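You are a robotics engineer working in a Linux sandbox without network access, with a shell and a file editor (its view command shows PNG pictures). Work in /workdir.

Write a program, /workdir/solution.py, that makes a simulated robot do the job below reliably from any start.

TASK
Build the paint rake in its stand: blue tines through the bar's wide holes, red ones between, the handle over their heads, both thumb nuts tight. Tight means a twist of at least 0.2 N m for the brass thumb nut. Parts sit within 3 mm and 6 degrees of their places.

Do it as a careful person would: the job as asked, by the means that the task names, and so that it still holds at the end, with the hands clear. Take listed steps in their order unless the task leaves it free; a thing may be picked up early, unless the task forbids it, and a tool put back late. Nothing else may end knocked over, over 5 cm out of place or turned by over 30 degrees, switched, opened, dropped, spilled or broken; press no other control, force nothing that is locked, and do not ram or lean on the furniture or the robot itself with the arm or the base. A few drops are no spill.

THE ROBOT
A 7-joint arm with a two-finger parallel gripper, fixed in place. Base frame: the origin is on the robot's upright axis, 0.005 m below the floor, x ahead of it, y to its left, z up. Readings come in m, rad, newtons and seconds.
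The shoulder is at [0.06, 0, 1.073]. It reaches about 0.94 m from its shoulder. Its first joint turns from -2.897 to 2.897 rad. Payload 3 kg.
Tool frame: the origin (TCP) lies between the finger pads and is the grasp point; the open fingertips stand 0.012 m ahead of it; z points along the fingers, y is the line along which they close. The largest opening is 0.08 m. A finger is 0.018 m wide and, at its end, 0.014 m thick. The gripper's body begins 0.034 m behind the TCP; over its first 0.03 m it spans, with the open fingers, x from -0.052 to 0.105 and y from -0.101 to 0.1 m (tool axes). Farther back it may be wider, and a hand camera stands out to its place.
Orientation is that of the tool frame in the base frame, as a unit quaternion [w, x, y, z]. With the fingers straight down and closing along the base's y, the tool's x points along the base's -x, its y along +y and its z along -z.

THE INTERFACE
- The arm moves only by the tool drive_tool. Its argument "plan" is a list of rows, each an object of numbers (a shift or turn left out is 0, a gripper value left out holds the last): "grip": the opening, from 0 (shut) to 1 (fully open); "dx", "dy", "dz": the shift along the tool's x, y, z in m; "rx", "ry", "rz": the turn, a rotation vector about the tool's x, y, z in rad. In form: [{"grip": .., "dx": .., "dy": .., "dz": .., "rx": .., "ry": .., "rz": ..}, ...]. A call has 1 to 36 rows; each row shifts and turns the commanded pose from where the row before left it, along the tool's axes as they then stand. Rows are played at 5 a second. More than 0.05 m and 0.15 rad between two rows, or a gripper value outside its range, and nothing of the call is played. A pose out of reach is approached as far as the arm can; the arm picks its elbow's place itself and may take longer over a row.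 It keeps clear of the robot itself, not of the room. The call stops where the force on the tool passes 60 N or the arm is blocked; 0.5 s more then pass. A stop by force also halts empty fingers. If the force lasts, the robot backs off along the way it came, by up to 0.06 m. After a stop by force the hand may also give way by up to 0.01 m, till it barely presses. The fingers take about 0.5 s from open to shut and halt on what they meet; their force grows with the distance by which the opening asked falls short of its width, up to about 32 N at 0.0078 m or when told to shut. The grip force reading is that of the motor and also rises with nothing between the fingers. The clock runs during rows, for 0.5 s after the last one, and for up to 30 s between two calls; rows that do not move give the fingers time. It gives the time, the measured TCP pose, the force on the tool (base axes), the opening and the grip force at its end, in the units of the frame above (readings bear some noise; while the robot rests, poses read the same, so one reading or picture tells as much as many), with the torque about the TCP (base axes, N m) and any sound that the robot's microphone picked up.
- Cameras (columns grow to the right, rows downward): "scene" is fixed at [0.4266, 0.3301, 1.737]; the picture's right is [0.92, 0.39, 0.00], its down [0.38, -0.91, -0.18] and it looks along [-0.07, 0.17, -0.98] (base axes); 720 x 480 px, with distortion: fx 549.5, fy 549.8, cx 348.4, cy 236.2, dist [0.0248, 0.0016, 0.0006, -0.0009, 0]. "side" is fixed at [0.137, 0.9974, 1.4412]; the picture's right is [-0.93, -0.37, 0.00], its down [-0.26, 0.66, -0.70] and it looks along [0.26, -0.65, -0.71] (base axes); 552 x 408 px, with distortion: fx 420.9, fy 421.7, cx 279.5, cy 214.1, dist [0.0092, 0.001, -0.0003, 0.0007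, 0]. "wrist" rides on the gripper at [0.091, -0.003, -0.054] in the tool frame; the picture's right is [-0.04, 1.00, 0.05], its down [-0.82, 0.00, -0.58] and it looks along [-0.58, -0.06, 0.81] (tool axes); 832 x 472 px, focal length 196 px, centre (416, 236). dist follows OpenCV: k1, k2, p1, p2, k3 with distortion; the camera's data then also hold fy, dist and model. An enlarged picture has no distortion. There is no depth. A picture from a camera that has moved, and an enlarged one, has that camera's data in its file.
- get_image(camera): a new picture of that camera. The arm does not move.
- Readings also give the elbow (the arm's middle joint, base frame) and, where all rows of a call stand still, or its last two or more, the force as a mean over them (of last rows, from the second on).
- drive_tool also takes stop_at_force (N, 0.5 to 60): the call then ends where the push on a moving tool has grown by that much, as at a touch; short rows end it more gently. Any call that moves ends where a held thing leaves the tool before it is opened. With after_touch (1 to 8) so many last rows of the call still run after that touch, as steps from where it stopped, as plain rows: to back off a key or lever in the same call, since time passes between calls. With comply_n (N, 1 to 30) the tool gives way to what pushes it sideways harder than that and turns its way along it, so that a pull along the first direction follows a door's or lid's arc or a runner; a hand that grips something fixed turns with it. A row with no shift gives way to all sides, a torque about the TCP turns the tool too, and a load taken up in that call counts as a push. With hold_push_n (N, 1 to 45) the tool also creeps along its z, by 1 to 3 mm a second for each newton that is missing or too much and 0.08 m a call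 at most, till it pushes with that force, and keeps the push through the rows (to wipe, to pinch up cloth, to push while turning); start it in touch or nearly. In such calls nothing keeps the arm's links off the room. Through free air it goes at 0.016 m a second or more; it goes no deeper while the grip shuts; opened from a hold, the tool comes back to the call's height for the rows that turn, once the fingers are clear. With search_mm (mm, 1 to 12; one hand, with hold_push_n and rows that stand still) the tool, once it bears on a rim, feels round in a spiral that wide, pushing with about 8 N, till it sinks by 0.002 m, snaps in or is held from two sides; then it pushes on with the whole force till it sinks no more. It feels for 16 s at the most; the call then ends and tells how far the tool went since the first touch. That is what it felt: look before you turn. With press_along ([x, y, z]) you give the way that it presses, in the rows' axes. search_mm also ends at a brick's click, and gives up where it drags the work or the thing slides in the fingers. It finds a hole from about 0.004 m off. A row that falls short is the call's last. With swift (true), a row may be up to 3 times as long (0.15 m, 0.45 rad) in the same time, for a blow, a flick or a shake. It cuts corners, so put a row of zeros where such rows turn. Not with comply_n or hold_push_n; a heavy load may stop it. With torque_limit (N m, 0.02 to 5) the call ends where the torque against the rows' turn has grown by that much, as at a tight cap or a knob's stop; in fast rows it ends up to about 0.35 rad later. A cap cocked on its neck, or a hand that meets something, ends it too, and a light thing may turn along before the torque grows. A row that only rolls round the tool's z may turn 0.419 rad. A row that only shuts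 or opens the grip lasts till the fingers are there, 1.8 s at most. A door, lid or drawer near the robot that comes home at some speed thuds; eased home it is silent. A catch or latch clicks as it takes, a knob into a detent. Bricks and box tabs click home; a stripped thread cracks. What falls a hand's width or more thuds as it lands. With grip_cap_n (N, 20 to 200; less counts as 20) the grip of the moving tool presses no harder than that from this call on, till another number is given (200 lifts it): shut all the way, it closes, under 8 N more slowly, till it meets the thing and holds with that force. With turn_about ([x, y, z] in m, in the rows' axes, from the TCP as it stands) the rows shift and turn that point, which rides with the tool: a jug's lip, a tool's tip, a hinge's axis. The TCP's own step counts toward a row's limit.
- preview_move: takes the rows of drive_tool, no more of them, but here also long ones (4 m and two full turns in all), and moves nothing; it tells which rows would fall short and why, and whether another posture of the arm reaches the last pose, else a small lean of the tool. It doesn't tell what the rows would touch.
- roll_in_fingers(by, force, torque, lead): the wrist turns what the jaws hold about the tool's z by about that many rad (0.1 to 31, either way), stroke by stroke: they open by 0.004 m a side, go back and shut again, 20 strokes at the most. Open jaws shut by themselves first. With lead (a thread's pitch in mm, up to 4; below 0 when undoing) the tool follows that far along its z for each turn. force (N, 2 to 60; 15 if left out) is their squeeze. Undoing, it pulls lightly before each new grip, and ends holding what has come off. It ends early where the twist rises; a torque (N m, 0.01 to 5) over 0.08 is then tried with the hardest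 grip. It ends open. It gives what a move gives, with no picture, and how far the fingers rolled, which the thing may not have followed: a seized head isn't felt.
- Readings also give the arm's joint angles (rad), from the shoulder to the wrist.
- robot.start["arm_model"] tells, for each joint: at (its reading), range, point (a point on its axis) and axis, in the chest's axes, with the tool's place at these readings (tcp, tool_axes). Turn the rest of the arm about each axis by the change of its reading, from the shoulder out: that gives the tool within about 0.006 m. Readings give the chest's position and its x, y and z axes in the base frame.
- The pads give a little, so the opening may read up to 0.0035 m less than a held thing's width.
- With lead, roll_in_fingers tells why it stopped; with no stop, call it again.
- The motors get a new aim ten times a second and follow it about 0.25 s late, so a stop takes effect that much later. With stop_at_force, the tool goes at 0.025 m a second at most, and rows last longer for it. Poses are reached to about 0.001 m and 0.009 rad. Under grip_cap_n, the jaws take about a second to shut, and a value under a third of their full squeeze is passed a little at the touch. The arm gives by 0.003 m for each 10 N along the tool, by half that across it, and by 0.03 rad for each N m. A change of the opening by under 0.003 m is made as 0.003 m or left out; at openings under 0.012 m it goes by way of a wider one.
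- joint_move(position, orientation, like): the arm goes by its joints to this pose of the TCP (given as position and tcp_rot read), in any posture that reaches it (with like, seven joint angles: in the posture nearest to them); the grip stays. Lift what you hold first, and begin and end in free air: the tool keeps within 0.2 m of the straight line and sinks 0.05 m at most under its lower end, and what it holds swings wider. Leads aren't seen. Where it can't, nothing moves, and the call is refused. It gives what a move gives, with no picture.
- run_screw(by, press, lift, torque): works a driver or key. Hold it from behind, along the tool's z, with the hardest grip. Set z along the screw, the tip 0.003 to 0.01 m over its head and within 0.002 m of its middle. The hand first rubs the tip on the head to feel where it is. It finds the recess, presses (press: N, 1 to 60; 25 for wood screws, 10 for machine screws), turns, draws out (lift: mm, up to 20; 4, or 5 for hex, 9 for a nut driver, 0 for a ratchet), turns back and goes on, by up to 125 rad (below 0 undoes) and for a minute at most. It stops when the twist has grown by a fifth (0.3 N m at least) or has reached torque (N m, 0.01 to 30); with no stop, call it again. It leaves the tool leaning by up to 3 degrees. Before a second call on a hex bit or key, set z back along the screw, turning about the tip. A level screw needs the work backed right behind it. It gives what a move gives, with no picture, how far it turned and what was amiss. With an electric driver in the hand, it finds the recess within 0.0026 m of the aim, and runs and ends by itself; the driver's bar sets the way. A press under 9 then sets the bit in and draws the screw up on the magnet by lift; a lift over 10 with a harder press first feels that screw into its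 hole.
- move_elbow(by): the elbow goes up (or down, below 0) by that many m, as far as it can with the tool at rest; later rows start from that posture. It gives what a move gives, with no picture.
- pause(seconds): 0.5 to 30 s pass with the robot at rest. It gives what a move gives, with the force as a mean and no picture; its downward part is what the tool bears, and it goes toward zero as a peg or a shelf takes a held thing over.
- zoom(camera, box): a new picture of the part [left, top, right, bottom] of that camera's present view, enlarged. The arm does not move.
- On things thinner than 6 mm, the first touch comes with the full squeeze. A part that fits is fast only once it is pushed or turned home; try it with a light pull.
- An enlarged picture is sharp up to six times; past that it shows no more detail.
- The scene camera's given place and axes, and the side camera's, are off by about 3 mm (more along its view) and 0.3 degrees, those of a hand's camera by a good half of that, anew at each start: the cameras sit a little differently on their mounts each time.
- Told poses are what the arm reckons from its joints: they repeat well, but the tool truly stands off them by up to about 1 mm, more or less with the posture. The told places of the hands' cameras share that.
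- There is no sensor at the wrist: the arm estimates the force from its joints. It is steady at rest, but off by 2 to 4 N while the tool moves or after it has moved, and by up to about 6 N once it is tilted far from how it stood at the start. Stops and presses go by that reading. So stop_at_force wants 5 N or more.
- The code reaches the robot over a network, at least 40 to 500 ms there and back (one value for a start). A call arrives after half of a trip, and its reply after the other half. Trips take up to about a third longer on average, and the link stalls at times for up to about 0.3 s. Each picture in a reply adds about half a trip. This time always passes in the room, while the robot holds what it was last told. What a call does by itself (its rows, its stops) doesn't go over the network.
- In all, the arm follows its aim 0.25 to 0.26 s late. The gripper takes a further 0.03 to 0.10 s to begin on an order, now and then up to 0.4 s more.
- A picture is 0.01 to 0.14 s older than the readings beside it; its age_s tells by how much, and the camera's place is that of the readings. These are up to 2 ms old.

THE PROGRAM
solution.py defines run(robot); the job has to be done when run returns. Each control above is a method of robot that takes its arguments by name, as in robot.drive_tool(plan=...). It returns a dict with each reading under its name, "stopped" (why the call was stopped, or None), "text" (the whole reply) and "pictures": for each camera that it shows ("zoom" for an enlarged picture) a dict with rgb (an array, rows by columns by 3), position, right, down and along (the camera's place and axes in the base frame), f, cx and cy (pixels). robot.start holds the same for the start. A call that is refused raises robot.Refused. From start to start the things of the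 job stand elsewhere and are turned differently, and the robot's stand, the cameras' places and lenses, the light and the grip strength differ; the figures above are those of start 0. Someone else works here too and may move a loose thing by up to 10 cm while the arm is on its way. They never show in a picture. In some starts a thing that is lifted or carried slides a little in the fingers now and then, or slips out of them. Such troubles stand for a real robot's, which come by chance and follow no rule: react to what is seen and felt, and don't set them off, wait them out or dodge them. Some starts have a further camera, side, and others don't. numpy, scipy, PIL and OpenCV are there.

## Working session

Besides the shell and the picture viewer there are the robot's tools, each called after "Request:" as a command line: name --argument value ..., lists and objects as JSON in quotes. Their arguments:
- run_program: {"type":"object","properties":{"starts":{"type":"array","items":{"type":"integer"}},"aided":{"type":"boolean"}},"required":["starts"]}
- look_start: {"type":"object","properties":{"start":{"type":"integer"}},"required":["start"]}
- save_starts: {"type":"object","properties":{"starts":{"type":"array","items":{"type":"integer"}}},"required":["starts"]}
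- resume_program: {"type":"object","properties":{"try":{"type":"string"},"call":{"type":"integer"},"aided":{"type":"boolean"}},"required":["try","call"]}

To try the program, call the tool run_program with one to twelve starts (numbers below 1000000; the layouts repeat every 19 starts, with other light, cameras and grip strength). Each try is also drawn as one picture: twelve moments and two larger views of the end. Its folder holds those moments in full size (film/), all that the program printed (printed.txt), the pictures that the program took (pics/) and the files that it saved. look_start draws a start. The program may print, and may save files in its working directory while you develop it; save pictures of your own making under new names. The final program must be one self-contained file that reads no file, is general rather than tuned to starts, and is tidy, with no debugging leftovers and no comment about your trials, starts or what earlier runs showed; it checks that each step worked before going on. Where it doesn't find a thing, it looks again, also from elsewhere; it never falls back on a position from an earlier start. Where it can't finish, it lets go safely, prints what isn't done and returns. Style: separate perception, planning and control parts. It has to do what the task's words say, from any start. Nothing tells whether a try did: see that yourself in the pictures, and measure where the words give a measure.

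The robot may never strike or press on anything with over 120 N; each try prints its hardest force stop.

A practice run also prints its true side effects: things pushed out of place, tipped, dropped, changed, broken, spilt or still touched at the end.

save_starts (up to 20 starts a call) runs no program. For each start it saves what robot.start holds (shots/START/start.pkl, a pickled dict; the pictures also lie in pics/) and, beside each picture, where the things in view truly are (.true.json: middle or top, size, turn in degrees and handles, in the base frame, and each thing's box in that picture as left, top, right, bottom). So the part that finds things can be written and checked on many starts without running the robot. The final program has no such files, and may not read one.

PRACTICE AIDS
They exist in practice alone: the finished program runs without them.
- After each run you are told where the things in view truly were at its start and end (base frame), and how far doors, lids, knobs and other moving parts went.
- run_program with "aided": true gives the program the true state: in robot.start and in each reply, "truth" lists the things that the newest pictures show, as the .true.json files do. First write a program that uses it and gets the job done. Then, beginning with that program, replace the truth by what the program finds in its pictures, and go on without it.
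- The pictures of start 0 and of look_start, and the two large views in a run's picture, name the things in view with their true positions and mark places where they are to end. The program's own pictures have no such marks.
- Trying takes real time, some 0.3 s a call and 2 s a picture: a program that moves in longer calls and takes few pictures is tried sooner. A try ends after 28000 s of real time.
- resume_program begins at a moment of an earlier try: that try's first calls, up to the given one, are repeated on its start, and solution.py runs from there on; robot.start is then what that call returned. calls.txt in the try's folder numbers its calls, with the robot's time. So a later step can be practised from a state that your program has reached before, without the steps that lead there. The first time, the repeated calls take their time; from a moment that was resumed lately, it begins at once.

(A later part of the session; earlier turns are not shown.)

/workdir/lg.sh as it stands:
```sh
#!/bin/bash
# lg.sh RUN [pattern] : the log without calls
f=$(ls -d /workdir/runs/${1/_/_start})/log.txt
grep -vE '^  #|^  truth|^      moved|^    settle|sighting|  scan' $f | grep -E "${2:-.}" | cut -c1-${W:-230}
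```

```bash
cd /workdir && sed -n '/STEP the first nut/,$p' runs/031_start109/log.txt | grep -vE 'moved|settle|stroke' | cut -c1-215 | awk '/STEP the second/{f=1} f||!/^  #/{print}' | head -75
```

```text
STEP the first nut at call 175 real 209 cpu 13
  candidates nut [pic 47 rec 59] <nut [889.81 118.46 913.26] yaw 8.27 tilt 0.0 sup 0.94>
inspect nut [pic 47 rec 60] <nut [889.81 118.46 913.26] yaw 8.27 tilt 0.0 sup 0.94>
      option <[890.   118.5  928.15] [  0.   162.81   0.  ]> 39.56 stretch 694.27 room 25.85 cost 54.50
  last look [pic 48 rec 61] <nut [889.67 117.99 912.89] yaw 8.27 tilt 0.0 sup 0.96> [-0.33 -0.51 -0.13] 0.00
TROUBLE the first nut the fingers missed the part
AGAIN the first nut at call 185 real 221 cpu 15
  track stand [pic 49 rec 62] <stand [699.68 316.78 912.86] yaw 112.33 tilt 0.0 sup 0.70>
  track bar [pic 49 rec 63] <bar [699.58 316.3  978.23] yaw 112.42 tilt 0.0 sup 0.88> [ 0.26 -0.31 -0.23]
  nut on stud [pic 50 rec 64] <nut [ 739.3   220.42 1016.86] yaw 112.42 tilt 0.0 sup 0.30> gap -1.83 [-0.24 -0.27 43.41]
  candidates nut [pic 51 rec 65] <nut [845.9  188.01 913.26] yaw 20.03 tilt 0.0 sup 0.99> <nut [958.14 103.3  929.34] yaw -73.66 tilt 102.6 sup 0.55>
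inspect nut [pic 51 rec 66] <nut [845.9  188.01 913.26] yaw 20.03 tilt 0.0 sup 0.99> <nut [958.14 103.3  929.34] yaw -73.66 tilt 102.6 sup 0.55>
      option <[845.8  187.94 927.25] [-36.26 170.58   1.81]> 39.52 stretch 701.98 room 26.91 cost 51.50
  last look [pic 52 rec 67] <nut [846.04 187.6  913.36] yaw 20.03 tilt 0.0 sup 0.95> [ 0.24 -0.34 -0.06] 0.00
      option <[580.64 287.61 927.37] [-45.21 168.74   2.17]> 37.70 stretch 490.19 room 56.17 cost 21.18
inspect nut [pic 53 rec 68] <nut [580.44 287.62 913.27] yaw 29.82 tilt 0.0 sup 0.95>
      option <[580.49 287.66 926.18] [  34.99 -176.57   -0.  ]> 40.57 stretch 510.26 room 53.44 cost 0.00
  last look [pic 54 rec 69] <nut [580.46 287.77 913.22] yaw 29.82 tilt 0.0 sup 0.97> [-0.04  0.11  0.05] 0.00
  in hand [pic 55 rec 70] <nut [ 738.71  220.28 1057.37] yaw -11.99 tilt 0.1 sup 0.95> [ 0.    0.   13.38] [ 0.09  0.08 13.45] [0.16 0.07 0.  ]
  in hand [pic 56 rec 71] <nut [ 738.33  220.87 1057.53] yaw 56.96 tilt 0.1 sup 0.93> [ 0.09  0.08 13.45] [ 0.15  0.11 13.45] [ 0.08 -0.   -0.  ]
  stud [pic 55 rec 72] <stud [739.13 220.25 978.43] yaw 112.42 tilt 0.0 sup 0.98> [-0.02 -0.12  0.2 ]
  stud [pic 56 rec 73] <stud [739.13 220.25 978.43] yaw 112.42 tilt 0.0 sup 0.98>
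  nut down [ 0.18  0.1  -9.1 ]
  nut on stud [pic 57 rec 74] <nut [ 738.81  219.91 1026.2 ] yaw 0.00 tilt 0.0 sup 0.94> gap 7.50 [ 0.43 -0.02 13.24]
  nut on stud [pic 58 rec 75] <nut [ 738.51  220.86 1022.63] yaw 0.00 tilt 0.0 sup 0.93> gap 3.94 [ 1.17  0.74 15.92]
  nut on stud [pic 59 rec 76] <nut [ 738.62  221.22 1019.95] yaw 0.00 tilt 0.0 sup 0.93> gap 1.25 [ 0.27  0.34 15.18]
STEP the second nut at call 266 real 372 cpu 21
  #267 drive 15  t 487.80 [ 703.7  318.6 1182.7] F [1.4, -0.4, 0.5] Mz -0.08 open 34.90 0.20 q [-0.09  0.87  0.05  1.64 -0.02]
  #268 drive 1 {'stop_at_force': 15} t 488.70 [ 703.7  318.4 1182.9] F [1.5, -0.3, 0.5] Mz -0.08 open 34.90 0.00 q [-0.09  0.87  0.05  1.64 -0.02]
  candidates nut [pic 60 rec 77] <nut [955.99 108.13 913.26] yaw 5.96 tilt 0.0 sup 0.97> <nut [ 715.62  444.45 1019.75] yaw 62.21 tilt 91.5 sup 0.49>
  #270 drive 9  t 494.20 [ 815.4   91.  1077.5] F [0.5, 1.3, 0.9] Mz 0.05 open 80.00 0.00 q [-0.17  0.85  0.12  1.5  -0.04]
inspect nut [pic 61 rec 78] <nut [956.1  107.91 913.26] yaw 5.96 tilt 0.0 sup 0.93>
      option <[956.03 107.9  929.3 ] [166.95  -8.75  60.94]> 39.53 stretch 705.34 room 100.00 cost 60.50
  #272 drive 28  t 501.50 [ 956.2  109.1 1076.8] F [-0.6, 2.2, -2.0] Mz -0.22 open 40.00 0.00 q [ 0.1   0.73 -0.35  0.73 -2.74]
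  #273 drive 12 {'stop_at_force': 15} t 506.90 [956.7 107.2 960.9] F [-1.7, 1.2, 0.4] Mz -0.12 open 40.00 0.00 q [ 0.07  0.86 -0.4   0.51 -2.65] the forearm leant on something, up to 11 N
  last look [pic 62 rec 79] <nut [957.19 107.06 913.33] yaw 5.96 tilt 0.0 sup 0.95> [ 1.16 -0.84  0.01] 0.00
  #275 drive 8 {'stop_at_force': 8} t 509.60 [960.9 101.  945.1] F [-0.7, 3.1, 0.6] Mz 0.04 open 40.00 0.10 q [ 0.06  0.82 -0.4   0.49 -2.65] the forearm leant on something, up to 42 N hardest press of base, trunk o
TROUBLE the second nut the fingers' way is blocked
  #276 drive 6  t 511.50 [960.6 100.7 944.8] F [-0.7, 3.0, 0.3] Mz 0.07 open 40.00 0.10 q [ 0.06  0.82 -0.4   0.48 -2.65] the forearm leant on something, up to 42 N hardest press of base, trunk or arm so far: 37 N
  #277 drive 9  t 514.00 [ 960.8  108.8 1061.1] F [-1.5, 2.8, -1.7] Mz -0.11 open 40.00 0.00 q [ 0.12  0.67 -0.36  0.74 -2.74] the forearm leant on something, up to 37 N hardest press of base, trunk or arm so far: 3
AGAIN the second nut at call 277 real 397 cpu 24
  #278 drive 2  t 515.00 [ 956.7  107.6 1077.4] F [-1.3, 2.6, -1.9] Mz -0.28 open 40.00 0.10 q [ 0.12  0.72 -0.37  0.73 -2.74] hardest press of base, trunk or arm so far: 37 N
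  #279 drive 26  t 521.10 [ 728.5  328.2 1077.2] F [1.8, -0.1, -0.4] Mz -0.02 open 80.00 0.10 q [-0.15  1.05  0.1   1.4   0.03] hardest press of base, trunk or arm so far: 37 N
  track stand [pic 63 rec 80] <stand [699.76 318.41 913.17] yaw 112.61 tilt 0.0 sup 0.73>
  track bar [pic 63 rec 81] <bar [699.74 320.   978.37] yaw 112.54 tilt 0.0 sup 0.94> [ 3.46 -1.62  0.14]
  #281 drive 10  t 524.40 [ 660.   416.3 1077.4] F [1.0, 0.4, 0.7] Mz 0.05 open 34.60 0.00 q [ 0.04  1.16 -0.02  1.36 -0.78] hardest press of base, trunk or arm so far: 37 N
  #282 drive 2 {'stop_at_force': 15} t 525.80 [ 660.3  416.2 1061.4] F [0.2, 1.1, 1.7] Mz 0.06 open 34.60 0.00 q [ 0.04  1.2  -0.02  1.32 -0.77] hardest press of base, trunk or arm so far: 37 N
  nut on stud [pic 64 rec 82] <nut [ 660.31  414.9  1017.43] yaw 112.54 tilt 0.0 sup 0.46> gap -1.41 [ 1.83 -0.3  43.96]
  #284 drive 2  t 527.10 [ 660.5  416.1 1076.8] F [-0.2, 0.8, 0.5] Mz -0.04 open 34.60 0.10 q [ 0.04  1.17 -0.02  1.36 -0.77] hardest press of base, trunk or arm so far: 37 N
  #285 drive 12  t 530.20 [ 815.2   90.9 1078.3] F [1.0, 1.7, 1.1] Mz -0.05 open 79.60 0.00 q [-0.25  0.87  0.18  1.49 -0.07] hardest press of base, trunk or arm so far: 37 N
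inspect nut [pic 65 rec 83] <nut [955.86 107.52 913.32] yaw 5.96 tilt 0.0 sup 0.92>
      option <[947.77  89.25 929.26] [158.28 -33.64  57.78]> 79.57 stretch 705.48 room 100.00 cost 70.50
  #287 drive 26  t 537.00 [ 948.3   89.5 1077.1] F [-0.4, 4.4, -0.3] Mz -0.35 open 79.60 0.10 q [-0.07  0.64 -0.4   0.89 -2.39] hardest press of base, trunk or arm so far: 37 N
  #288 drive 12 {'stop_at_force': 15} t 542.40 [949.1  84.2 965.3] F [-0.7, 3.2, 0.4] Mz 0.07 open 79.60 0.00 q [-0.11  0.85 -0.46  0.64 -2.26] the forearm leant on something, up to 25 N hardest press of base, trunk
TROUBLE the second nut something is in the hand's way
  #289 drive 6  t 544.20 [949.4  84.1 965.3] F [-0.8, 3.2, 0.4] Mz 0.08 open 79.60 0.10 q [-0.11  0.84 -0.46  0.64 -2.26] the forearm leant on something, up to 21 N hardest press of base, trunk or arm so far: 37 N
  #290 drive 8  t 546.50 [ 949.1   88.9 1068.9] F [-1.3, 2.2, -1.0] Mz -0.05 open 79.60 0.00 q [-0.06  0.68 -0.42  0.86 -2.38] the forearm leant on something, up to 20 N hardest press of base, trunk or arm so far: 3
AGAIN the second nut at call 290 real 423 cpu 25
  #291 drive 24  t 552.00 [ 728.5  333.1 1077. ] F [0.5, 1.2, 1.0] Mz 0.01 open 79.60 0.00 q [-0.19  1.03  0.12  1.41  0.02] hardest press of base, trunk or arm so far: 37 N
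  track stand [pic 66 rec 84] <stand [699.68 318.84 913.09] yaw 112.53 tilt 0.0 sup 0.70>
  track bar [pic 66 rec 85] <bar [700.   320.51 978.23] yaw 113.80 tilt 0.0 sup 0.18> [ 0.37 -0.44 -0.15]
  #293 drive 3  t 553.60 [ 732.3  333.5 1077.1] F [-0.4, 1.2, 0.4] Mz -0.02 open 79.60 0.00 q [-0.19  0.99  0.13  1.43  0.01] hardest press of base, trunk or arm so far: 37 N
  candidates loaded stand [pic 67 rec 86] <loaded stand [699.78 318.66 913.26] yaw 112.56 tilt 0.0 sup 0.52>
inspect loaded stand [pic 67 rec 87] <loaded stand [699.78 318.66 913.26] yaw 112.56 tilt 0.0 sup 0.52>
  #295 drive 3  t 555.90 [ 728.6  330.9 1077. ] F [0.1, 0.8, 0.1] Mz 0.06 open 79.60 0.00 q [-0.19  1.04  0.12  1.41  0.01] hardest press of base, trunk or arm so far: 37 N
  track stand [pic 68 rec 88] <stand [699.7  318.73 912.91] yaw 112.54 tilt 0.0 sup 0.72>
  track bar [pic 68 rec 89] <bar [699.56 318.06 978.7 ] yaw 113.35 tilt 0.0 sup 0.17> [-0.57  0.46  0.33]
  #297 drive 3  t 557.50 [ 732.8  332.  1078.4] F [-0.9, 0.6, -0.8] Mz 0.03 open 79.60 0.10 q [-0.19  0.98  0.13  1.44  0.02] hardest press of base, trunk or arm so far: 37 N
  candidates loaded stand [pic 69 rec 90] <loaded stand [699.7  318.65 913.26] yaw 112.57 tilt 0.0 sup 0.54>
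inspect loaded stand [pic 69 rec 91] <loaded stand [699.7  318.65 913.26] yaw 112.57 tilt 0.0 sup 0.54>
TROUBLE the second nut the bar is not in the stand
  #299 drive 6  t 560.30 [ 732.7  332.1 1078.4] F [-0.9, 0.5, -0.8] Mz 0.02 open 79.60 0.10 q [-0.19  0.98  0.13  1.44  0.02] hardest press of base, trunk or arm so far: 37 N
  #300 drive 1  t 561.20 [ 732.7  332.1 1078.4] F [-1.0, 0.6, -0.9] Mz 0.03 open 79.60 0.00 q [-0.19  0.98  0.13  1.44  0.02] hardest press of base, trunk or arm so far: 37 N
AGAIN the second nut at call 300 real 434 cpu 27
  #301 drive 3  t 562.40 [ 728.1  330.9 1077.3] F [1.8, 0.8, 0.2] Mz -0.06 open 79.60 0.10 q [-0.19  1.03  0.12  1.42  0.02] hardest press of base, trunk or arm so far: 37 N
```

View /workdir/runs/031_start109/film.png

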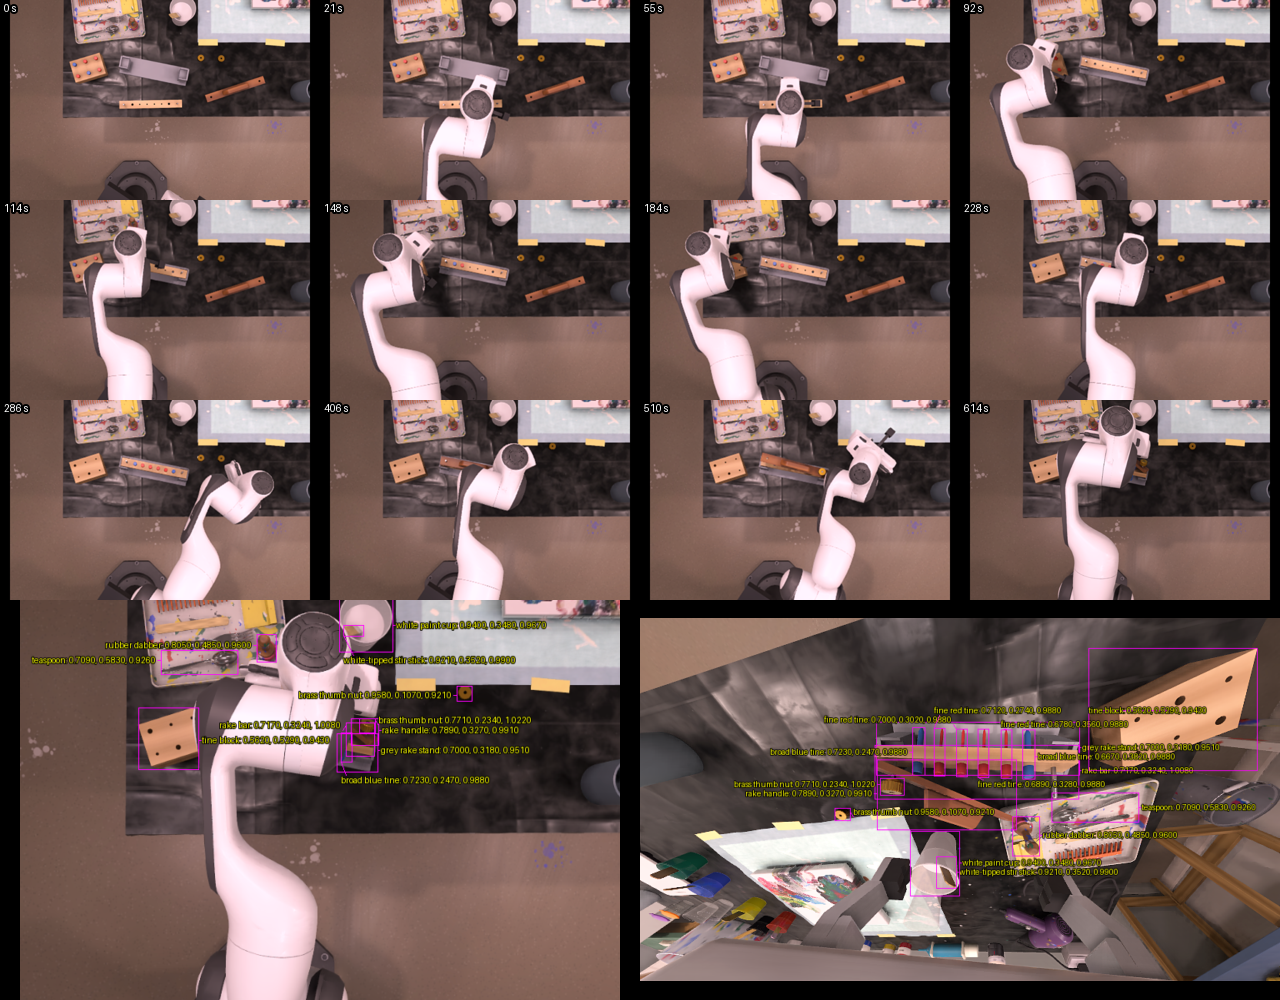

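```bash
cd /workdir && grep -c 'leant on' runs/*/log.txt | grep -v ':0'; grep -h 'leant on' runs/0[012]*/log.txt runs/030*/log.txt | cut -c1-220 | head; sed -n '/STEP the first nut/,/TROUBLE/p' runs/031_start109/log.txt | grep '#' | cut -c1-200; python3 - <<'E'
import pickle
s=pickle.load(open('/workdir/shots/0/start.pkl','rb'))
print(s['arm_model'])
E
sed -n '/STEP the bar/,/STEP tine 1/p' runs/031_start110/log.txt | grep -vE 'moved|settle' | cut -c1-290
```

```text
runs/031_start109/log.txt:7
  #176 drive 9  t 309.60 [ 815.1  100.4 1078.6] F [0.3, -0.5, 0.3] Mz -0.02 open 79.80 0.00 q [-0.16  0.85  0.11  1.49 -0.04]
  #178 drive 6  t 313.90 [ 887.9  118.6 1076.9] F [0.1, 0.8, 0.2] Mz -0.03 open 39.80 0.00 q [-0.18  0.71  0.11  1.2   0.12]
  #179 drive 13 {'stop_at_force': 15} t 319.40 [890.4 118.7 956.8] F [-0.3, 0.4, 0.8] Mz 0.08 open 39.80 0.10 q [-0.17  0.98  0.11  0.92  0.11]
  #181 drive 8 {'stop_at_force': 8} t 322.00 [889.6 117.6 929.1] F [0.8, 0.5, -0.3] Mz 0.10 open 39.80 0.10 q [-0.2   1.    0.15  0.87  0.09]
  #182 drive 1  t 323.00 [889.6 117.6 929. ] F [0.9, 0.5, -0.3] Mz 0.12 open 0.00 47.80 q [-0.2   1.    0.15  0.87  0.09]
  #183 drive 1  t 324.10 [889.6 117.6 929. ] F [0.9, 0.6, -0.2] Mz 0.09 open 40.00 0.00 q [-0.2   1.    0.15  0.87  0.09]
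{'at': [0.38694, -0.09146, 0.00646, 2.2705, 0.00105, 0.96255, 0.39357], 'range': [[-2.86234, 2.86234], [-1.72788, 1.72788], [-2.86234, 2.86234], [0.10472, 3.03687], [-2.86234, 2.86234], [-0.57596, 3.12414], [-3.64774, 2.07694]], 'point': [[0.06, 0.0, 0.0], [0.06, 0.0, 0.0], [0.0333, -0.0109, 0.3147], [0.1092, 0.0206, 0.3222], [0.4438, 0.1594, 0.1705], [0.4438, 0.1594, 0.1705], [0.5251, 0.1931, 0.0635]], 'axis': [[0.0, 0.0, 1.0], [-0.3774, 0.926, 0.0], [-0.0846, -0.0345, 0.9958], [-0.3833, 0.9236, -0.0006], [0.7581, 0.3142, -0.5715], [-0.3827, 0.9239, 0.0003], [-0.0001, 0.0002, -1.0]], 'slides': [False, False, False, False, False, False, False], 'tcp': [0.5251, 0.1931, -0.0365], 'tool_axes': [[-1.0, 0.0009, 0.0001], [0.0009, 1.0, 0.0002], [-0.0001, 0.0002, -1.0]]}
STEP the bar in the stand at call 31 real 40 cpu 8
  #32 drive 5  t 52.50 [607.4 562.1 884.1] F [0.6, 0.3, 0.8] Mz 0.07 open 79.90 0.00 q [-0.09  0.97  0.08  1.16 -0.56]
  candidates stand [pic 16 rec 14] <stand [599.68 527.99 718.9 ] yaw 166.19 tilt 0.0 sup 0.61>
inspect stand [pic 16 rec 15] <stand [599.68 527.99 718.9 ] yaw 166.19 tilt 0.0 sup 0.61>
  #34 drive 6  t 56.10 [465.4 515.7 884.3] F [0.7, 0.0, 0.4] Mz -0.03 open 79.90 0.00 q [-0.16  1.79  0.11  0.81 -0.16]
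inspect bar [pic 17 rec 16] <bar [446.38 486.33 718.9 ] yaw 146.88 tilt 0.0 sup 0.99>
      option <[496.63 453.53 732.41] [172.53 -51.31   0.  ]> 46.58 stretch 557.79 room 17.55 cost 16.74
  #36 drive 14  t 60.80 [497.2 453.8 849.5] F [0.2, -0.2, 1.5] Mz -0.02 open 46.90 0.10 q [ 0.11  1.9  -0.08  0.7  -1.71]
  #37 drive 9 {'stop_at_force': 15} t 65.30 [496.7 453.9 760.5] F [1.1, -0.3, 0.6] Mz 0.12 open 46.90 0.10 q [ 0.1   1.86 -0.12  0.55 -1.68]
  last look [pic 18 rec 17] <bar [446.15 486.37 719.15] yaw 146.90 tilt 0.0 sup 0.97> [-0.23  0.05  0.22] 0.00
  #39 drive 8 {'stop_at_force': 8} t 68.20 [496.2 453.9 732.5] F [0.6, -0.8, 1.0] Mz 0.00 open 46.90 0.10 q [ 0.1   1.84 -0.13  0.52 -1.68]
  #40 drive 1  t 69.50 [496.2 453.6 732.6] F [1.3, -0.9, 0.6] Mz 0.07 open 30.30 41.90 q [ 0.1   1.84 -0.13  0.52 -1.68]
  #41 drive 9  t 72.20 [657.2 513.8 821.8] F [1.0, 0.2, -0.8] Mz -0.14 open 30.30 41.50 q [ 0.16  0.9  -0.16  1.11 -2.14]
  in hand [pic 19 rec 18] <bar [599.09 527.85 809.19] yaw 166.55 tilt 0.2 sup 0.95> [-59.75  -0.    13.75] [-59.92  -0.2   13.25] [ 0.16  0.16 -0.06]
  #43 drive 3  t 74.10 [657.3 514.5 795.3] F [-0.7, 0.1, -0.6] Mz 0.07 open 30.30 40.90 q [ 0.16  0.87 -0.17  1.09 -2.13]
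  #44 drive 3  t 75.60 [658.2 513.5 795.2] F [0.6, -0.6, -1.2] Mz 0.02 open 30.30 40.30 q [ 0.16  0.87 -0.17  1.09 -2.13]
  #45 drive 3  t 77.10 [657.9 513.7 795.9] F [1.5, -0.1, -1.0] Mz 0.17 open 30.30 40.50 q [ 0.16  0.87 -0.17  1.09 -2.13]
  #46 drive 3  t 78.50 [657.9 513.6 795.4] F [1.3, 0.0, -1.3] Mz 0.02 open 30.30 41.20 q [ 0.16  0.88 -0.17  1.08 -2.14]
  #47 drive 3  t 79.90 [657.4 513.8 795.8] F [1.5, -0.3, -1.3] Mz 0.01 open 30.30 41.30 q [ 0.16  0.88 -0.17  1.08 -2.14]
  #48 drive 3  t 81.40 [658.5 512.9 795.4] F [1.4, 0.1, -0.7] Mz 0.05 open 30.30 40.90 q [ 0.16  0.88 -0.17  1.08 -2.13]
  #49 drive 11 {'stop_at_force': 7} t 84.50 [658.1 513.3 784.4] F [0.1, -0.1, 0.6] Mz 0.08 open 30.30 41.60 q [ 0.16  0.86 -0.17  1.07 -2.13] STOP stopped in row 11: TOUCH
  down [ 0.3  -0.14  0.45] True
  in hand [pic 20 rec 19] <bar [599.99 527.96 770.74] yaw 166.07 tilt 0.1 sup 0.88> [-59.92  -0.2   13.25] [-59.87  -0.25  13.13] [ 0.34  0.08 -0.07]
  #51 drive 36 {'stop_at_force': 40} t 93.10 [654.2 507.7 787.8] F [16.0, 12.5, -0.7] Mz -0.53 open 30.30 41.10 q [ 0.16  0.98 -0.17  1.01 -2.11]
  #52 drive 1  t 94.90 [654.3 507.8 788.4] F [0.1, 0.5, 0.7] Mz -0.09 open 42.20 0.10 q [ 0.16  0.98 -0.17  1.01 -2.11]
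  #53 drive 3  t 96.40 [648.9 505.4 846.4] F [-0.2, -0.4, 0.7] Mz -0.22 open 42.20 0.10 q [ 0.18  1.05 -0.17  1.08 -2.12]
TROUBLE the bar in the stand a move was cut short (None)
  #54 drive 6  t 98.50 [649.  505.3 846.1] F [-0.2, -0.4, 0.5] Mz -0.22 open 42.20 0.00 q [ 0.18  1.05 -0.17  1.08 -2.12]
  #55 drive 1  t 99.50 [649.1 505.4 849.7] F [1.6, -1.0, -0.4] Mz -0.16 open 42.20 0.10 q [ 0.18  1.05 -0.17  1.08 -2.12]
AGAIN the bar in the stand at call 55 real 79 cpu 10
  #56 drive 14  t 103.40 [606.2 557.6 883.3] F [0.9, 0.1, 1.6] Mz 0.05 open 79.90 0.00 q [-0.04  1.02  0.04  1.14 -0.53]
  candidates stand [pic 21 rec 20]
inspect stand [pic 21 rec 21] <stand [597.75 523.77 718.9 ] yaw 165.04 tilt 0.0 sup 0.50>
  #58 drive 4  t 106.40 [605.3 557.5 938.5] F [0.5, -0.6, 1.7] Mz -0.06 open 79.90 0.10 q [-0.04  0.98  0.03  1.23 -0.52]
  candidates bar [pic 22 rec 22] <bar [596.8  523.61 770.63] yaw 165.04 tilt 0.1 sup 0.84>
inspect bar [pic 22 rec 23] <bar [596.8  523.61 770.63] yaw 165.04 tilt 0.1 sup 0.84>
  #60 drive 21  t 113.70 [611.4 536.9 935.1] F [1.2, -0.1, 0.6] Mz 0.12 open 79.90 0.20 q [ 0.35  1.08 -0.29  1.2  -3.02]
  two views [pic 22 rec 24] <bar [596.83 523.52 770.71] yaw 165.04 tilt 0.0 sup 0.94> 51.77
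  two views [pic 23 rec 25] <bar [596.83 523.52 770.71] yaw 165.04 tilt 0.0 sup 0.94>
      option <[596.83 523.53 784.18] [178.47 -23.43   0.  ]> 46.58 stretch 666.89 room 49.00 cost 5.29
  #62 drive 10  t 120.00 [597.1 523.2 849.9] F [0.5, -0.1, -0.4] Mz -0.09 open 46.90 0.00 q [ 0.15  1.27 -0.14  0.98 -2.04]
  #63 drive 4 {'stop_at_force': 15} t 122.40 [596.9 523.4 811.9] F [0.1, -1.4, 1.9] Mz 0.09 open 46.90 0.10 q [ 0.15  1.25 -0.15  0.93 -2.04]
  last look [pic 24 rec 26] <bar [596.53 523.56 770.81] yaw 165.04 tilt 0.0 sup 0.95> [-0.3   0.03  0.1 ] 0.00
  #65 drive 8 {'stop_at_force': 8} t 125.40 [596.  523.2 783.8] F [0.7, 0.2, 2.0] Mz 0.15 open 46.90 0.00 q [ 0.14  1.24 -0.16  0.9  -2.04]
  #66 drive 1  t 126.70 [596.1 523.3 784.1] F [0.7, 0.2, 1.7] Mz 0.22 open 30.30 41.30 q [ 0.14  1.24 -0.16  0.9  -2.03]
  #67 drive 4  t 128.40 [597.5 523.3 850.8] F [1.1, -0.1, -1.0] Mz 0.02 open 30.30 40.90 q [ 0.17  1.26 -0.15  0.98 -2.04]
  #68 drive 3 {'stop_at_force': 15} t 130.30 [597.5 523.4 822.7] F [1.0, 0.0, -0.3] Mz 0.23 open 30.30 40.90 q [ 0.16  1.26 -0.16  0.95 -2.03]
  in hand [pic 25 rec 27] <bar [598.05 523.51 809.28] yaw 165.03 tilt 0.3 sup 0.97> [ 0.38 -0.   13.29] [ 0.57 -0.25 12.84] [-0.05  0.17  0.1 ]
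  #70 drive 3  t 132.30 [597.3 523.6 794.9] F [1.2, -0.3, 0.1] Mz 0.09 open 30.30 41.20 q [ 0.16  1.24 -0.17  0.91 -2.03]
  #71 drive 11 {'stop_at_force': 7} t 135.40 [597.5 523.7 784. ] F [0.4, -0.4, 0.5] Mz 0.03 open 30.30 40.90 q [ 0.16  1.23 -0.17  0.9  -2.03] STOP stopped in row 11: TOUCH
  down [0.32 0.05 0.45] True
  in hand [pic 26 rec 28] <bar [597.98 523.64 770.98] yaw 165.05 tilt 0.3 sup 1.00> [ 0.57 -0.25 12.84] [ 0.53 -0.25 12.86] [-0.05  0.18  0.11]
  #73 drive 36 {'stop_at_force': 40} t 144.00 [592.6 518.7 787. ] F [15.8, 14.4, -2.0] Mz -0.11 open 30.30 41.00 q [ 0.16  1.31 -0.18  0.85 -2.02]
  #74 drive 1  t 145.90 [592.8 518.6 787.3] F [1.1, 0.1, 0.2] Mz 0.15 open 42.20 0.00 q [ 0.16  1.31 -0.18  0.85 -2.02]
  #75 drive 3  t 147.30 [587.9 515.3 846.9] F [0.3, 0.0, 0.1] Mz -0.04 open 42.20 0.00 q [ 0.18  1.36 -0.17  0.93 -2.02]
TROUBLE the bar in the stand a move was cut short (None)
  #76 drive 6  t 149.40 [588.  515.2 846.6] F [0.2, 0.0, 0.2] Mz -0.04 open 42.20 0.10 q [ 0.18  1.36 -0.17  0.93 -2.02]
  #77 drive 1  t 150.40 [587.9 515.2 849.7] F [0.3, 0.2, -0.2] Mz -0.08 open 42.20 0.00 q [ 0.18  1.36 -0.17  0.94 -2.02]
AGAIN the bar in the stand at call 77 real 117 cpu 15
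  #78 drive 14  t 154.30 [602.7 553.6 883.1] F [0.9, 0.4, 1.1] Mz -0.06 open 79.90 0.10 q [-0.05  1.06  0.05  1.12 -0.54]
  candidates stand [pic 27 rec 29]
inspect stand [pic 27 rec 30] <stand [594.81 519.27 718.9 ] yaw 165.16 tilt 0.0 sup 0.48>
  #80 drive 4  t 157.30 [602.5 553.4 938.3] F [1.0, 0.1, 0.7] Mz 0.01 open 79.90 0.00 q [-0.05  1.03  0.04  1.21 -0.54]
  candidates bar [pic 28 rec 31] <bar [593.71 518.75 770.47] yaw 165.14 tilt 0.1 sup 0.85>
inspect bar [pic 28 rec 32] <bar [593.71 518.75 770.47] yaw 165.14 tilt 0.1 sup 0.85>
  #82 drive 21  t 165.10 [608.  532.5 935.4] F [0.8, -0.6, 0.9] Mz 0.14 open 79.90 0.10 q [ 0.35  1.13 -0.3   1.18 -3.01]
  two views [pic 28 rec 33] <bar [593.67 518.61 770.79] yaw 165.13 tilt 0.1 sup 0.95> 51.75
  two views [pic 29 rec 34] <bar [593.67 518.61 770.79] yaw 165.13 tilt 0.1 sup 0.95>
      option <[593.67 518.64 784.27] [178.49 -23.29   0.  ]> 46.58 stretch 661.24 room 49.05 cost 5.30
  #84 drive 10  t 171.50 [593.1 518.8 848.9] F [1.7, 0.2, 0.8] Mz 0.17 open 46.90 0.00 q [ 0.15  1.31 -0.14  0.96 -2.04]
  #85 drive 4 {'stop_at_force': 15} t 173.80 [593.9 518.8 812.2] F [0.5, 0.5, 1.0] Mz 0.15 open 46.90 0.10 q [ 0.14  1.3  -0.15  0.91 -2.04]
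  last look [pic 30 rec 35] <bar [593.46 518.78 770.9 ] yaw 165.14 tilt 0.0 sup 0.95> [-0.21  0.14  0.1 ] 0.00
  #87 drive 8 {'stop_at_force': 8} t 176.80 [593.9 518.6 783.8] F [0.4, 0.2, 0.5] Mz 0.07 open 46.90 0.10 q [ 0.14  1.28 -0.16  0.87 -2.03]
  #88 drive 1  t 178.60 [593.8 518.4 783.9] F [-0.2, 0.0, 1.3] Mz 0.15 open 30.30 40.80 q [ 0.14  1.28 -0.16  0.87 -2.03]
  #89 drive 4  t 180.20 [595.3 518.8 851.5] F [0.8, -0.2, -0.5] Mz 0.04 open 30.30 41.00 q [ 0.16  1.31 -0.16  0.96 -2.04]
  #90 drive 3 {'stop_at_force': 15} t 182.20 [595.1 519.1 821.8] F [1.4, 0.1, -0.4] Mz 0.06 open 30.30 41.30 q [ 0.13  1.3  -0.13  0.92 -2.05]
  in hand [pic 31 rec 36] <bar [594.81 519.16 809.09] yaw 165.16 tilt 0.2 sup 0.97> [-0.48 -0.   13.  ] [-0.35 -0.25 12.72] [-0.07 -0.11  0.04]
  #92 drive 3  t 184.20 [594.7 518.6 795.3] F [0.0, 0.7, 0.3] Mz 0.17 open 30.30 40.80 q [ 0.13  1.28 -0.14  0.89 -2.04]
  #93 drive 3  t 185.70 [595.5 518.7 794.6] F [0.4, 0.2, 0.0] Mz 0.09 open 30.30 40.80 q [ 0.13  1.28 -0.14  0.89 -2.04]
  #94 drive 3  t 187.20 [595.2 519.4 794.9] F [1.0, -0.4, -0.4] Mz 0.08 open 30.30 41.10 q [ 0.13  1.28 -0.14  0.89 -2.04]
  #95 drive 3  t 188.60 [595.2 519.3 794.7] F [0.8, 0.2, 0.7] Mz 0.06 open 30.30 41.10 q [ 0.13  1.28 -0.14  0.89 -2.04]
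  #96 drive 11 {'stop_at_force': 7} t 191.60 [595.4 519.6 784. ] F [0.4, 0.0, 1.8] Mz 0.16 open 30.30 41.20 q [ 0.13  1.27 -0.15  0.88 -2.04] STOP stopped in row 11: TOUCH
  down [0.39 0.67 0.53] True
  in hand [pic 32 rec 37] <bar [595.47 519.64 770.82] yaw 165.18 tilt 0.2 sup 0.99> [-0.35 -0.25 12.72] [-0.41 -0.24 12.76] [-0.13 -0.17  0.05]
  #98 drive 30 {'stop_at_force': 40} t 199.10 [592.1 516.1 786.3] F [14.6, 13.5, -2.3] Mz 0.10 open 30.30 41.00 q [ 0.13  1.33 -0.15  0.84 -2.04]
  #99 drive 1  t 200.80 [592.2 516.1 786.6] F [1.8, 0.0, -0.5] Mz 0.13 open 42.20 0.00 q [ 0.13  1.32 -0.15  0.84 -2.04]
  #100 drive 3  t 202.20 [588.1 512.  847.9] F [0.5, 0.2, 0.8] Mz 0.00 open 42.20 0.00 q [ 0.15  1.37 -0.14  0.93 -2.04]
TROUBLE the bar in the stand a move was cut short (None)
  #101 drive 6  t 204.30 [588.  512.1 847.6] F [0.3, 0.3, 0.9] Mz 0.02 open 42.20 0.00 q [ 0.15  1.37 -0.14  0.93 -2.04]
  #102 drive 1  t 205.30 [588.2 512.1 849.6] F [0.1, 0.3, 0.3] Mz -0.09 open 42.20 0.10 q [ 0.16  1.37 -0.14  0.93 -2.04]
AGAIN the bar in the stand at call 102 real 157 cpu 21
  #103 drive 14  t 209.20 [600.4 551.  883.1] F [0.2, 0.4, 1.0] Mz 0.03 open 79.90 0.10 q [-0.09  1.1   0.07  1.09 -0.55]
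  candidates stand [pic 33 rec 38]
inspect stand [pic 33 rec 39] <stand [593.09 516.74 718.9 ] yaw 165.23 tilt 0.0 sup 0.48>
  #105 drive 4  t 212.10 [600.7 550.5 937.8] F [0.6, -0.1, -0.1] Mz 0.04 open 79.90 0.10 q [-0.12  1.07  0.1   1.19 -0.56]
  candidates bar [pic 34 rec 40] <bar [591.92 516.29 770.71] yaw 165.26 tilt 0.1 sup 0.85>
inspect bar [pic 34 rec 41] <bar [591.92 516.29 770.71] yaw 165.26 tilt 0.1 sup 0.85>
  #107 drive 21  t 219.50 [606.  530.2 936. ] F [1.2, 0.7, 0.8] Mz 0.01 open 79.90 0.00 q [ 0.3   1.16 -0.25  1.16 -3.03]
  two views [pic 34 rec 42] <bar [591.99 516.21 770.73] yaw 165.27 tilt 0.0 sup 0.94> 51.80
  two views [pic 35 rec 43] <bar [591.99 516.21 770.73] yaw 165.27 tilt 0.0 sup 0.94>
      option <[591.99 516.22 784.2 ] [178.51 -23.08   0.  ]> 46.58 stretch 658.38 room 49.14 cost 5.32
  #109 drive 10  t 225.70 [591.6 516.1 850. ] F [0.7, 0.2, 1.3] Mz 0.22 open 46.90 0.00 q [ 0.13  1.33 -0.12  0.95 -2.05]
  #110 drive 4 {'stop_at_force': 15} t 228.10 [591.  516.6 813. ] F [0.3, 0.9, 2.5] Mz 0.05 open 46.90 0.10 q [ 0.11  1.32 -0.11  0.9  -2.06]
  last look [pic 36 rec 44] <bar [591.84 516.49 770.72] yaw 165.25 tilt 0.0 sup 0.94> [-0.16  0.27 -0.01] 0.00
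  #112 drive 8 {'stop_at_force': 8} t 231.00 [591.3 516.6 785.1] F [0.7, 0.0, 2.0] Mz 0.23 open 46.90 0.00 q [ 0.11  1.3  -0.11  0.86 -2.06]
  #113 drive 1  t 232.80 [591.3 516.5 785. ] F [-0.5, -1.6, 3.8] Mz 0.08 open 29.90 41.00 q [ 0.11  1.3  -0.11  0.86 -2.06]
  #114 drive 4  t 234.50 [592.1 517.  853.3] F [-0.3, -0.1, -0.5] Mz 0.10 open 29.90 40.80 q [ 0.12  1.33 -0.11  0.96 -2.06]
  #115 drive 3 {'stop_at_force': 15} t 236.50 [592.3 516.7 823.5] F [1.4, 0.1, 0.2] Mz 0.27 open 29.90 41.40 q [ 0.12  1.32 -0.12  0.92 -2.06]
  in hand [pic 37 rec 45] <bar [592.86 516.52 809.51] yaw 165.29 tilt 0.3 sup 0.98> [ 0.55 -0.   14.28] [ 0.65 -0.23 13.71] [-0.12  0.19  0.09]
  #117 drive 3  t 238.50 [592.2 516.7 795.8] F [0.5, 0.3, -0.7] Mz 0.19 open 29.90 40.90 q [ 0.12  1.3  -0.13  0.88 -2.05]
  #118 drive 11 {'stop_at_force': 7} t 241.80 [592.4 517.6 784.8] F [-0.1, 0.3, 1.0] Mz 0.22 open 29.90 41.50 q [ 0.12  1.29 -0.13  0.87 -2.05] STOP stopped in row 11: TOUCH
  down [-0.05  0.95  0.5 ] True
  in hand [pic 38 rec 46] <bar [592.99 517.36 770.83] yaw 165.25 tilt 0.4 sup 1.00> [ 0.65 -0.23 13.71] [ 0.62 -0.19 13.73] [-0.24  0.17  0.09]
  #120 drive 1  t 243.60 [591.3 517.3 784.9] F [0.9, 0.1, 1.0] Mz 0.22 open 42.20 0.10 q [ 0.12  1.29 -0.13  0.87 -2.05]
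  #121 drive 3  t 245.00 [591.9 516.8 849.7] F [0.7, 0.6, 0.2] Mz -0.07 open 42.20 0.10 q [ 0.14  1.33 -0.13  0.95 -2.05]
  #122 drive 14  t 248.90 [600.9 548.6 879.9] F [0.7, 0.9, 0.5] Mz -0.06 open 79.90 0.00 q [-0.13  1.12  0.13  1.09 -0.58]
  track stand [pic 39 rec 47] <stand [592.96 516.82 718.95] yaw 165.24 tilt 0.0 sup 0.64>
  track bar [pic 39 rec 48] <bar [592.75 517.3  770.73] yaw 165.27 tilt 0.0 sup 0.97> [ 0.18  0.39 -0.34]
bar seated <bar [592.76 517.36 770.71] yaw 165.26 tilt 0.2 sup 0.97> 0.01
STEP tine 1 (blue) at call 123 real 187 cpu 27
```

```bash
cd /workdir && W=220 ./lg.sh 031_103 | sed -n '/STEP the second nut/,$p' | grep -vE 'track|candidates nut \[pic [0-9]+ rec [0-9]+\]$' | head -64
```

```text
STEP the second nut at call 232 real 320 cpu 13
inspect nut [pic 57 rec 69] <nut [603.18 421.62 878.19] yaw 159.86 tilt 0.0 sup 0.96>
      option <[603.09 421.54 891.36] [  74.85 -163.7    -0.  ]> 42.02 stretch 600.03 room 12.55 cost 3.72
  last look [pic 58 rec 70] <nut [602.73 421.4  878.37] yaw 159.86 tilt 0.0 sup 0.97> [-0.36 -0.14  0.01] 0.00
TROUBLE the second nut a move was cut short (stopped in row 6: the held thing left the tool; the commanded pose is now the measured one)
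AGAIN the second nut at call 243 real 331 cpu 14
  nut on stud [pic 60 rec 73] <nut [346.03 547.76 990.74] yaw 139.11 tilt 0.0 sup 0.33> gap 6.89 [ 0.07 -1.57 35.18]
inspect nut [pic 61 rec 75] None <nut [567.53 438.86 878.19] yaw 44.16 tilt 0.0 sup 0.00>
  candidates nut [pic 62 rec 76] <nut [577.96 451.3  883.09] yaw 45.46 tilt 4.9 sup 0.63>
inspect nut [pic 63 rec 78] None <nut [577.96 451.3  883.09] yaw 45.46 tilt 4.9 sup 0.63>
  candidates nut [pic 64 rec 79] <nut [581.85 454.13 878.19] yaw 135.87 tilt 0.0 sup 0.66> <nut [553.04 684.01 907.1 ] yaw 42.86 tilt 95.0 sup 0.56> <nut [649.17 575.91 984.31] yaw 156.01 tilt 90.8 sup 0.48>
  candidates nut [pic 65 rec 80] <nut [550.29 397.62 926.81] yaw -55.81 tilt 100.3 sup 0.78> <nut [494.2  446.53 944.79] yaw 148.59 tilt 94.7 sup 0.48>
inspect nut [pic 65 rec 81] <nut [550.29 397.62 926.81] yaw -55.81 tilt 100.3 sup 0.78> <nut [494.2  446.53 944.79] yaw 148.59 tilt 94.7 sup 0.48>
  two views [pic 65 rec 82] <nut [554.94 399.28 913.15] yaw -55.30 tilt 100.8 sup 0.50> 18.33
  two views [pic 66 rec 83] <nut [554.94 399.28 913.15] yaw -55.30 tilt 100.8 sup 0.50>
inspect nut [pic 67 rec 85] None <nut [553.04 684.01 907.1 ] yaw 42.86 tilt 95.0 sup 0.56>
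inspect nut [pic 68 rec 87] None <nut [649.17 575.91 984.31] yaw 156.01 tilt 90.8 sup 0.48>
  candidates nut [pic 69 rec 88] <nut [581.67 452.22 878.19] yaw 0.00 tilt 0.0 sup 0.75>
  candidates nut [pic 70 rec 89] <nut [579.52 454.44 878.19] yaw 0.00 tilt 0.0 sup 0.59>
  candidates nut [pic 71 rec 90] <nut [579.48 452.79 878.19] yaw 0.00 tilt 0.0 sup 0.69> <nut [450.62 659.06 983.06] yaw 147.97 tilt 106.6 sup 0.68> <nut [511.92 730.34 902.64] yaw 155.41 tilt 73.6 sup 0.51>
  candidates nut [pic 72 rec 91] <nut [475.36 687.74 910.04] yaw -9.17 tilt 99.4 sup 0.52> <nut [420.43 632.21 985.63] yaw 60.91 tilt 86.2 sup 0.50>
inspect nut [pic 72 rec 92] <nut [475.36 687.74 910.04] yaw -9.17 tilt 99.4 sup 0.52> <nut [420.43 632.21 985.63] yaw 60.91 tilt 86.2 sup 0.50>
  two views [pic 72 rec 93] <nut [468.36 673.46 937.83] yaw -9.08 tilt 99.5 sup 0.41> 43.27
  two views [pic 73 rec 94] <nut [468.36 673.46 937.83] yaw -9.08 tilt 99.5 sup 0.41>
  candidates nut [pic 74 rec 95] <nut [447.15 795.26 924.32] yaw 41.99 tilt 90.1 sup 0.50>
inspect nut [pic 74 rec 96] <nut [447.15 795.26 924.32] yaw 41.99 tilt 90.1 sup 0.50>
  two views [pic 74 rec 97] <nut [446.76 791.36 928.42] yaw 62.77 tilt 91.2 sup 0.52> 35.89
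  two views [pic 75 rec 98] <nut [446.76 791.36 928.42] yaw 62.77 tilt 91.2 sup 0.52>
  candidates nut [pic 76 rec 99] <nut [580.55 453.79 878.19] yaw 0.00 tilt 0.0 sup 0.93> <nut [462.58 679.48 932.87] yaw -138.11 tilt 89.5 sup 0.70> <nut [475.18 756.91 889.36] yaw 120.31 tilt 116.6 sup 0.55> <nut [501.9
  candidates nut [pic 77 rec 100] <nut [484.01 721.64 904.33] yaw -27.07 tilt 89.9 sup 0.85> <nut [477.73 685.26 963.53] yaw 144.76 tilt 89.8 sup 0.57>
inspect nut [pic 77 rec 101] <nut [484.01 721.64 904.33] yaw -27.07 tilt 89.9 sup 0.85> <nut [477.73 685.26 963.53] yaw 144.76 tilt 89.8 sup 0.57>
  two views [pic 77 rec 102] <nut [481.38 719.92 904.27] yaw 55.97 tilt 90.1 sup 0.58> 12.03
  two views [pic 78 rec 103] <nut [481.38 719.92 904.27] yaw 55.97 tilt 90.1 sup 0.58>
  candidates nut [pic 79 rec 104] <nut [478.65 717.69 938.29] yaw -32.82 tilt 86.8 sup 0.50> <nut [460.8  843.76 893.94] yaw 58.43 tilt 99.6 sup 0.47>
inspect nut [pic 79 rec 105] <nut [478.65 717.69 938.29] yaw -32.82 tilt 86.8 sup 0.50> <nut [460.8  843.76 893.94] yaw 58.43 tilt 99.6 sup 0.47>
  two views [pic 79 rec 106] <nut [475.34 712.06 939.21] yaw 145.28 tilt 90.9 sup 0.49> 46.78
  two views [pic 80 rec 107] <nut [475.34 712.06 939.21] yaw 145.28 tilt 90.9 sup 0.49>
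inspect nut [pic 81 rec 109] None <nut [501.92 406.36 914.48] yaw -2.28 tilt 74.9 sup 0.48>
  candidates nut [pic 82 rec 110] <nut [580.69 451.25 878.19] yaw 0.00 tilt 0.0 sup 0.74> <nut [809.16 293.49 931.3 ] yaw 93.43 tilt 89.0 sup 0.67>
inspect nut [pic 83 rec 112] None <nut [809.16 293.49 931.3 ] yaw 93.43 tilt 89.0 sup 0.67>
  candidates nut [pic 84 rec 113] <nut [626.16 458.48 981.27] yaw 64.55 tilt 78.9 sup 0.81>
  candidates nut [pic 85 rec 114] <nut [703.16 441.78 891.98] yaw 42.53 tilt 115.5 sup 0.77>
inspect nut [pic 85 rec 115] <nut [703.16 441.78 891.98] yaw 42.53 tilt 115.5 sup 0.77>
  two views [pic 85 rec 116] <nut [689.05 436.53 918.56] yaw 42.54 tilt 115.5 sup 0.55> 21.09
  two views [pic 86 rec 117] <nut [689.05 436.53 918.56] yaw 42.54 tilt 115.5 sup 0.55>
  candidates nut [pic 87 rec 118] <nut [496.4  735.83 926.75] yaw -37.20 tilt 98.5 sup 0.50>
  candidates nut [pic 88 rec 119] <nut [491.3  732.68 911.63] yaw -35.02 tilt 89.1 sup 0.64>
inspect nut [pic 88 rec 120] <nut [491.3  732.68 911.63] yaw -35.02 tilt 89.1 sup 0.64>
  two views [pic 88 rec 121] <nut [493.71 737.99 904.47] yaw -23.69 tilt 89.0 sup 0.54> 12.35
  two views [pic 89 rec 122] <nut [493.71 737.99 904.47] yaw -23.69 tilt 89.0 sup 0.54>
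  candidates nut [pic 90 rec 123] <nut [580.53 453.8  878.19] yaw 0.00 tilt 0.0 sup 0.92> <nut [498.28 409.55 893.31] yaw -0.14 tilt 73.2 sup 0.49>
inspect nut [pic 91 rec 125] None <nut [498.28 409.55 893.31] yaw -0.14 tilt 73.2 sup 0.49>
  candidates nut [pic 92 rec 126] <nut [466.62 680.9  930.99] yaw 148.24 tilt 102.4 sup 0.69> <nut [443.59 830.84 891.53] yaw -119.99 tilt 80.2 sup 0.63> <nut [658.59 446.85 889.71] yaw 99.86 tilt 91.8 sup 0.54>
inspect nut [pic 93 rec 128] None <nut [466.62 680.9  930.99] yaw 148.24 tilt 102.4 sup 0.69>
  candidates nut [pic 94 rec 129] <nut [491.11 746.88 916.71] yaw -35.94 tilt 80.2 sup 0.52>
inspect nut [pic 94 rec 130] <nut [491.11 746.88 916.71] yaw -35.94 tilt 80.2 sup 0.52>
  two views [pic 94 rec 131] <nut [506.77 761.71 897.11] yaw -41.49 tilt 83.4 sup 0.42> 5.51
  two views [pic 95 rec 132] <nut [506.77 761.71 897.11] yaw -41.49 tilt 83.4 sup 0.42>
  candidates nut [pic 96 rec 133] <nut [580.32 451.36 878.19] yaw 0.00 tilt 0.0 sup 0.70>
inspect nut [pic 96 rec 134] <nut [580.32 451.36 878.19] yaw 0.00 tilt 0.0 sup 0.70>
      option <[580.48 451.75 890.38] [177.5   29.88   0.  ]> 42.02 stretch 601.68 room 6.46 cost 12.00
  last look [pic 97 rec 135] <nut [583.83 454.28 877.36] yaw 0.00 tilt 0.0 sup 0.57> [ 3.35  2.54 -0.03] 0.00
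TROUBLE the second nut the part does not lie as it was seen
AGAIN the second nut at call 327 real 471 cpu 60
```

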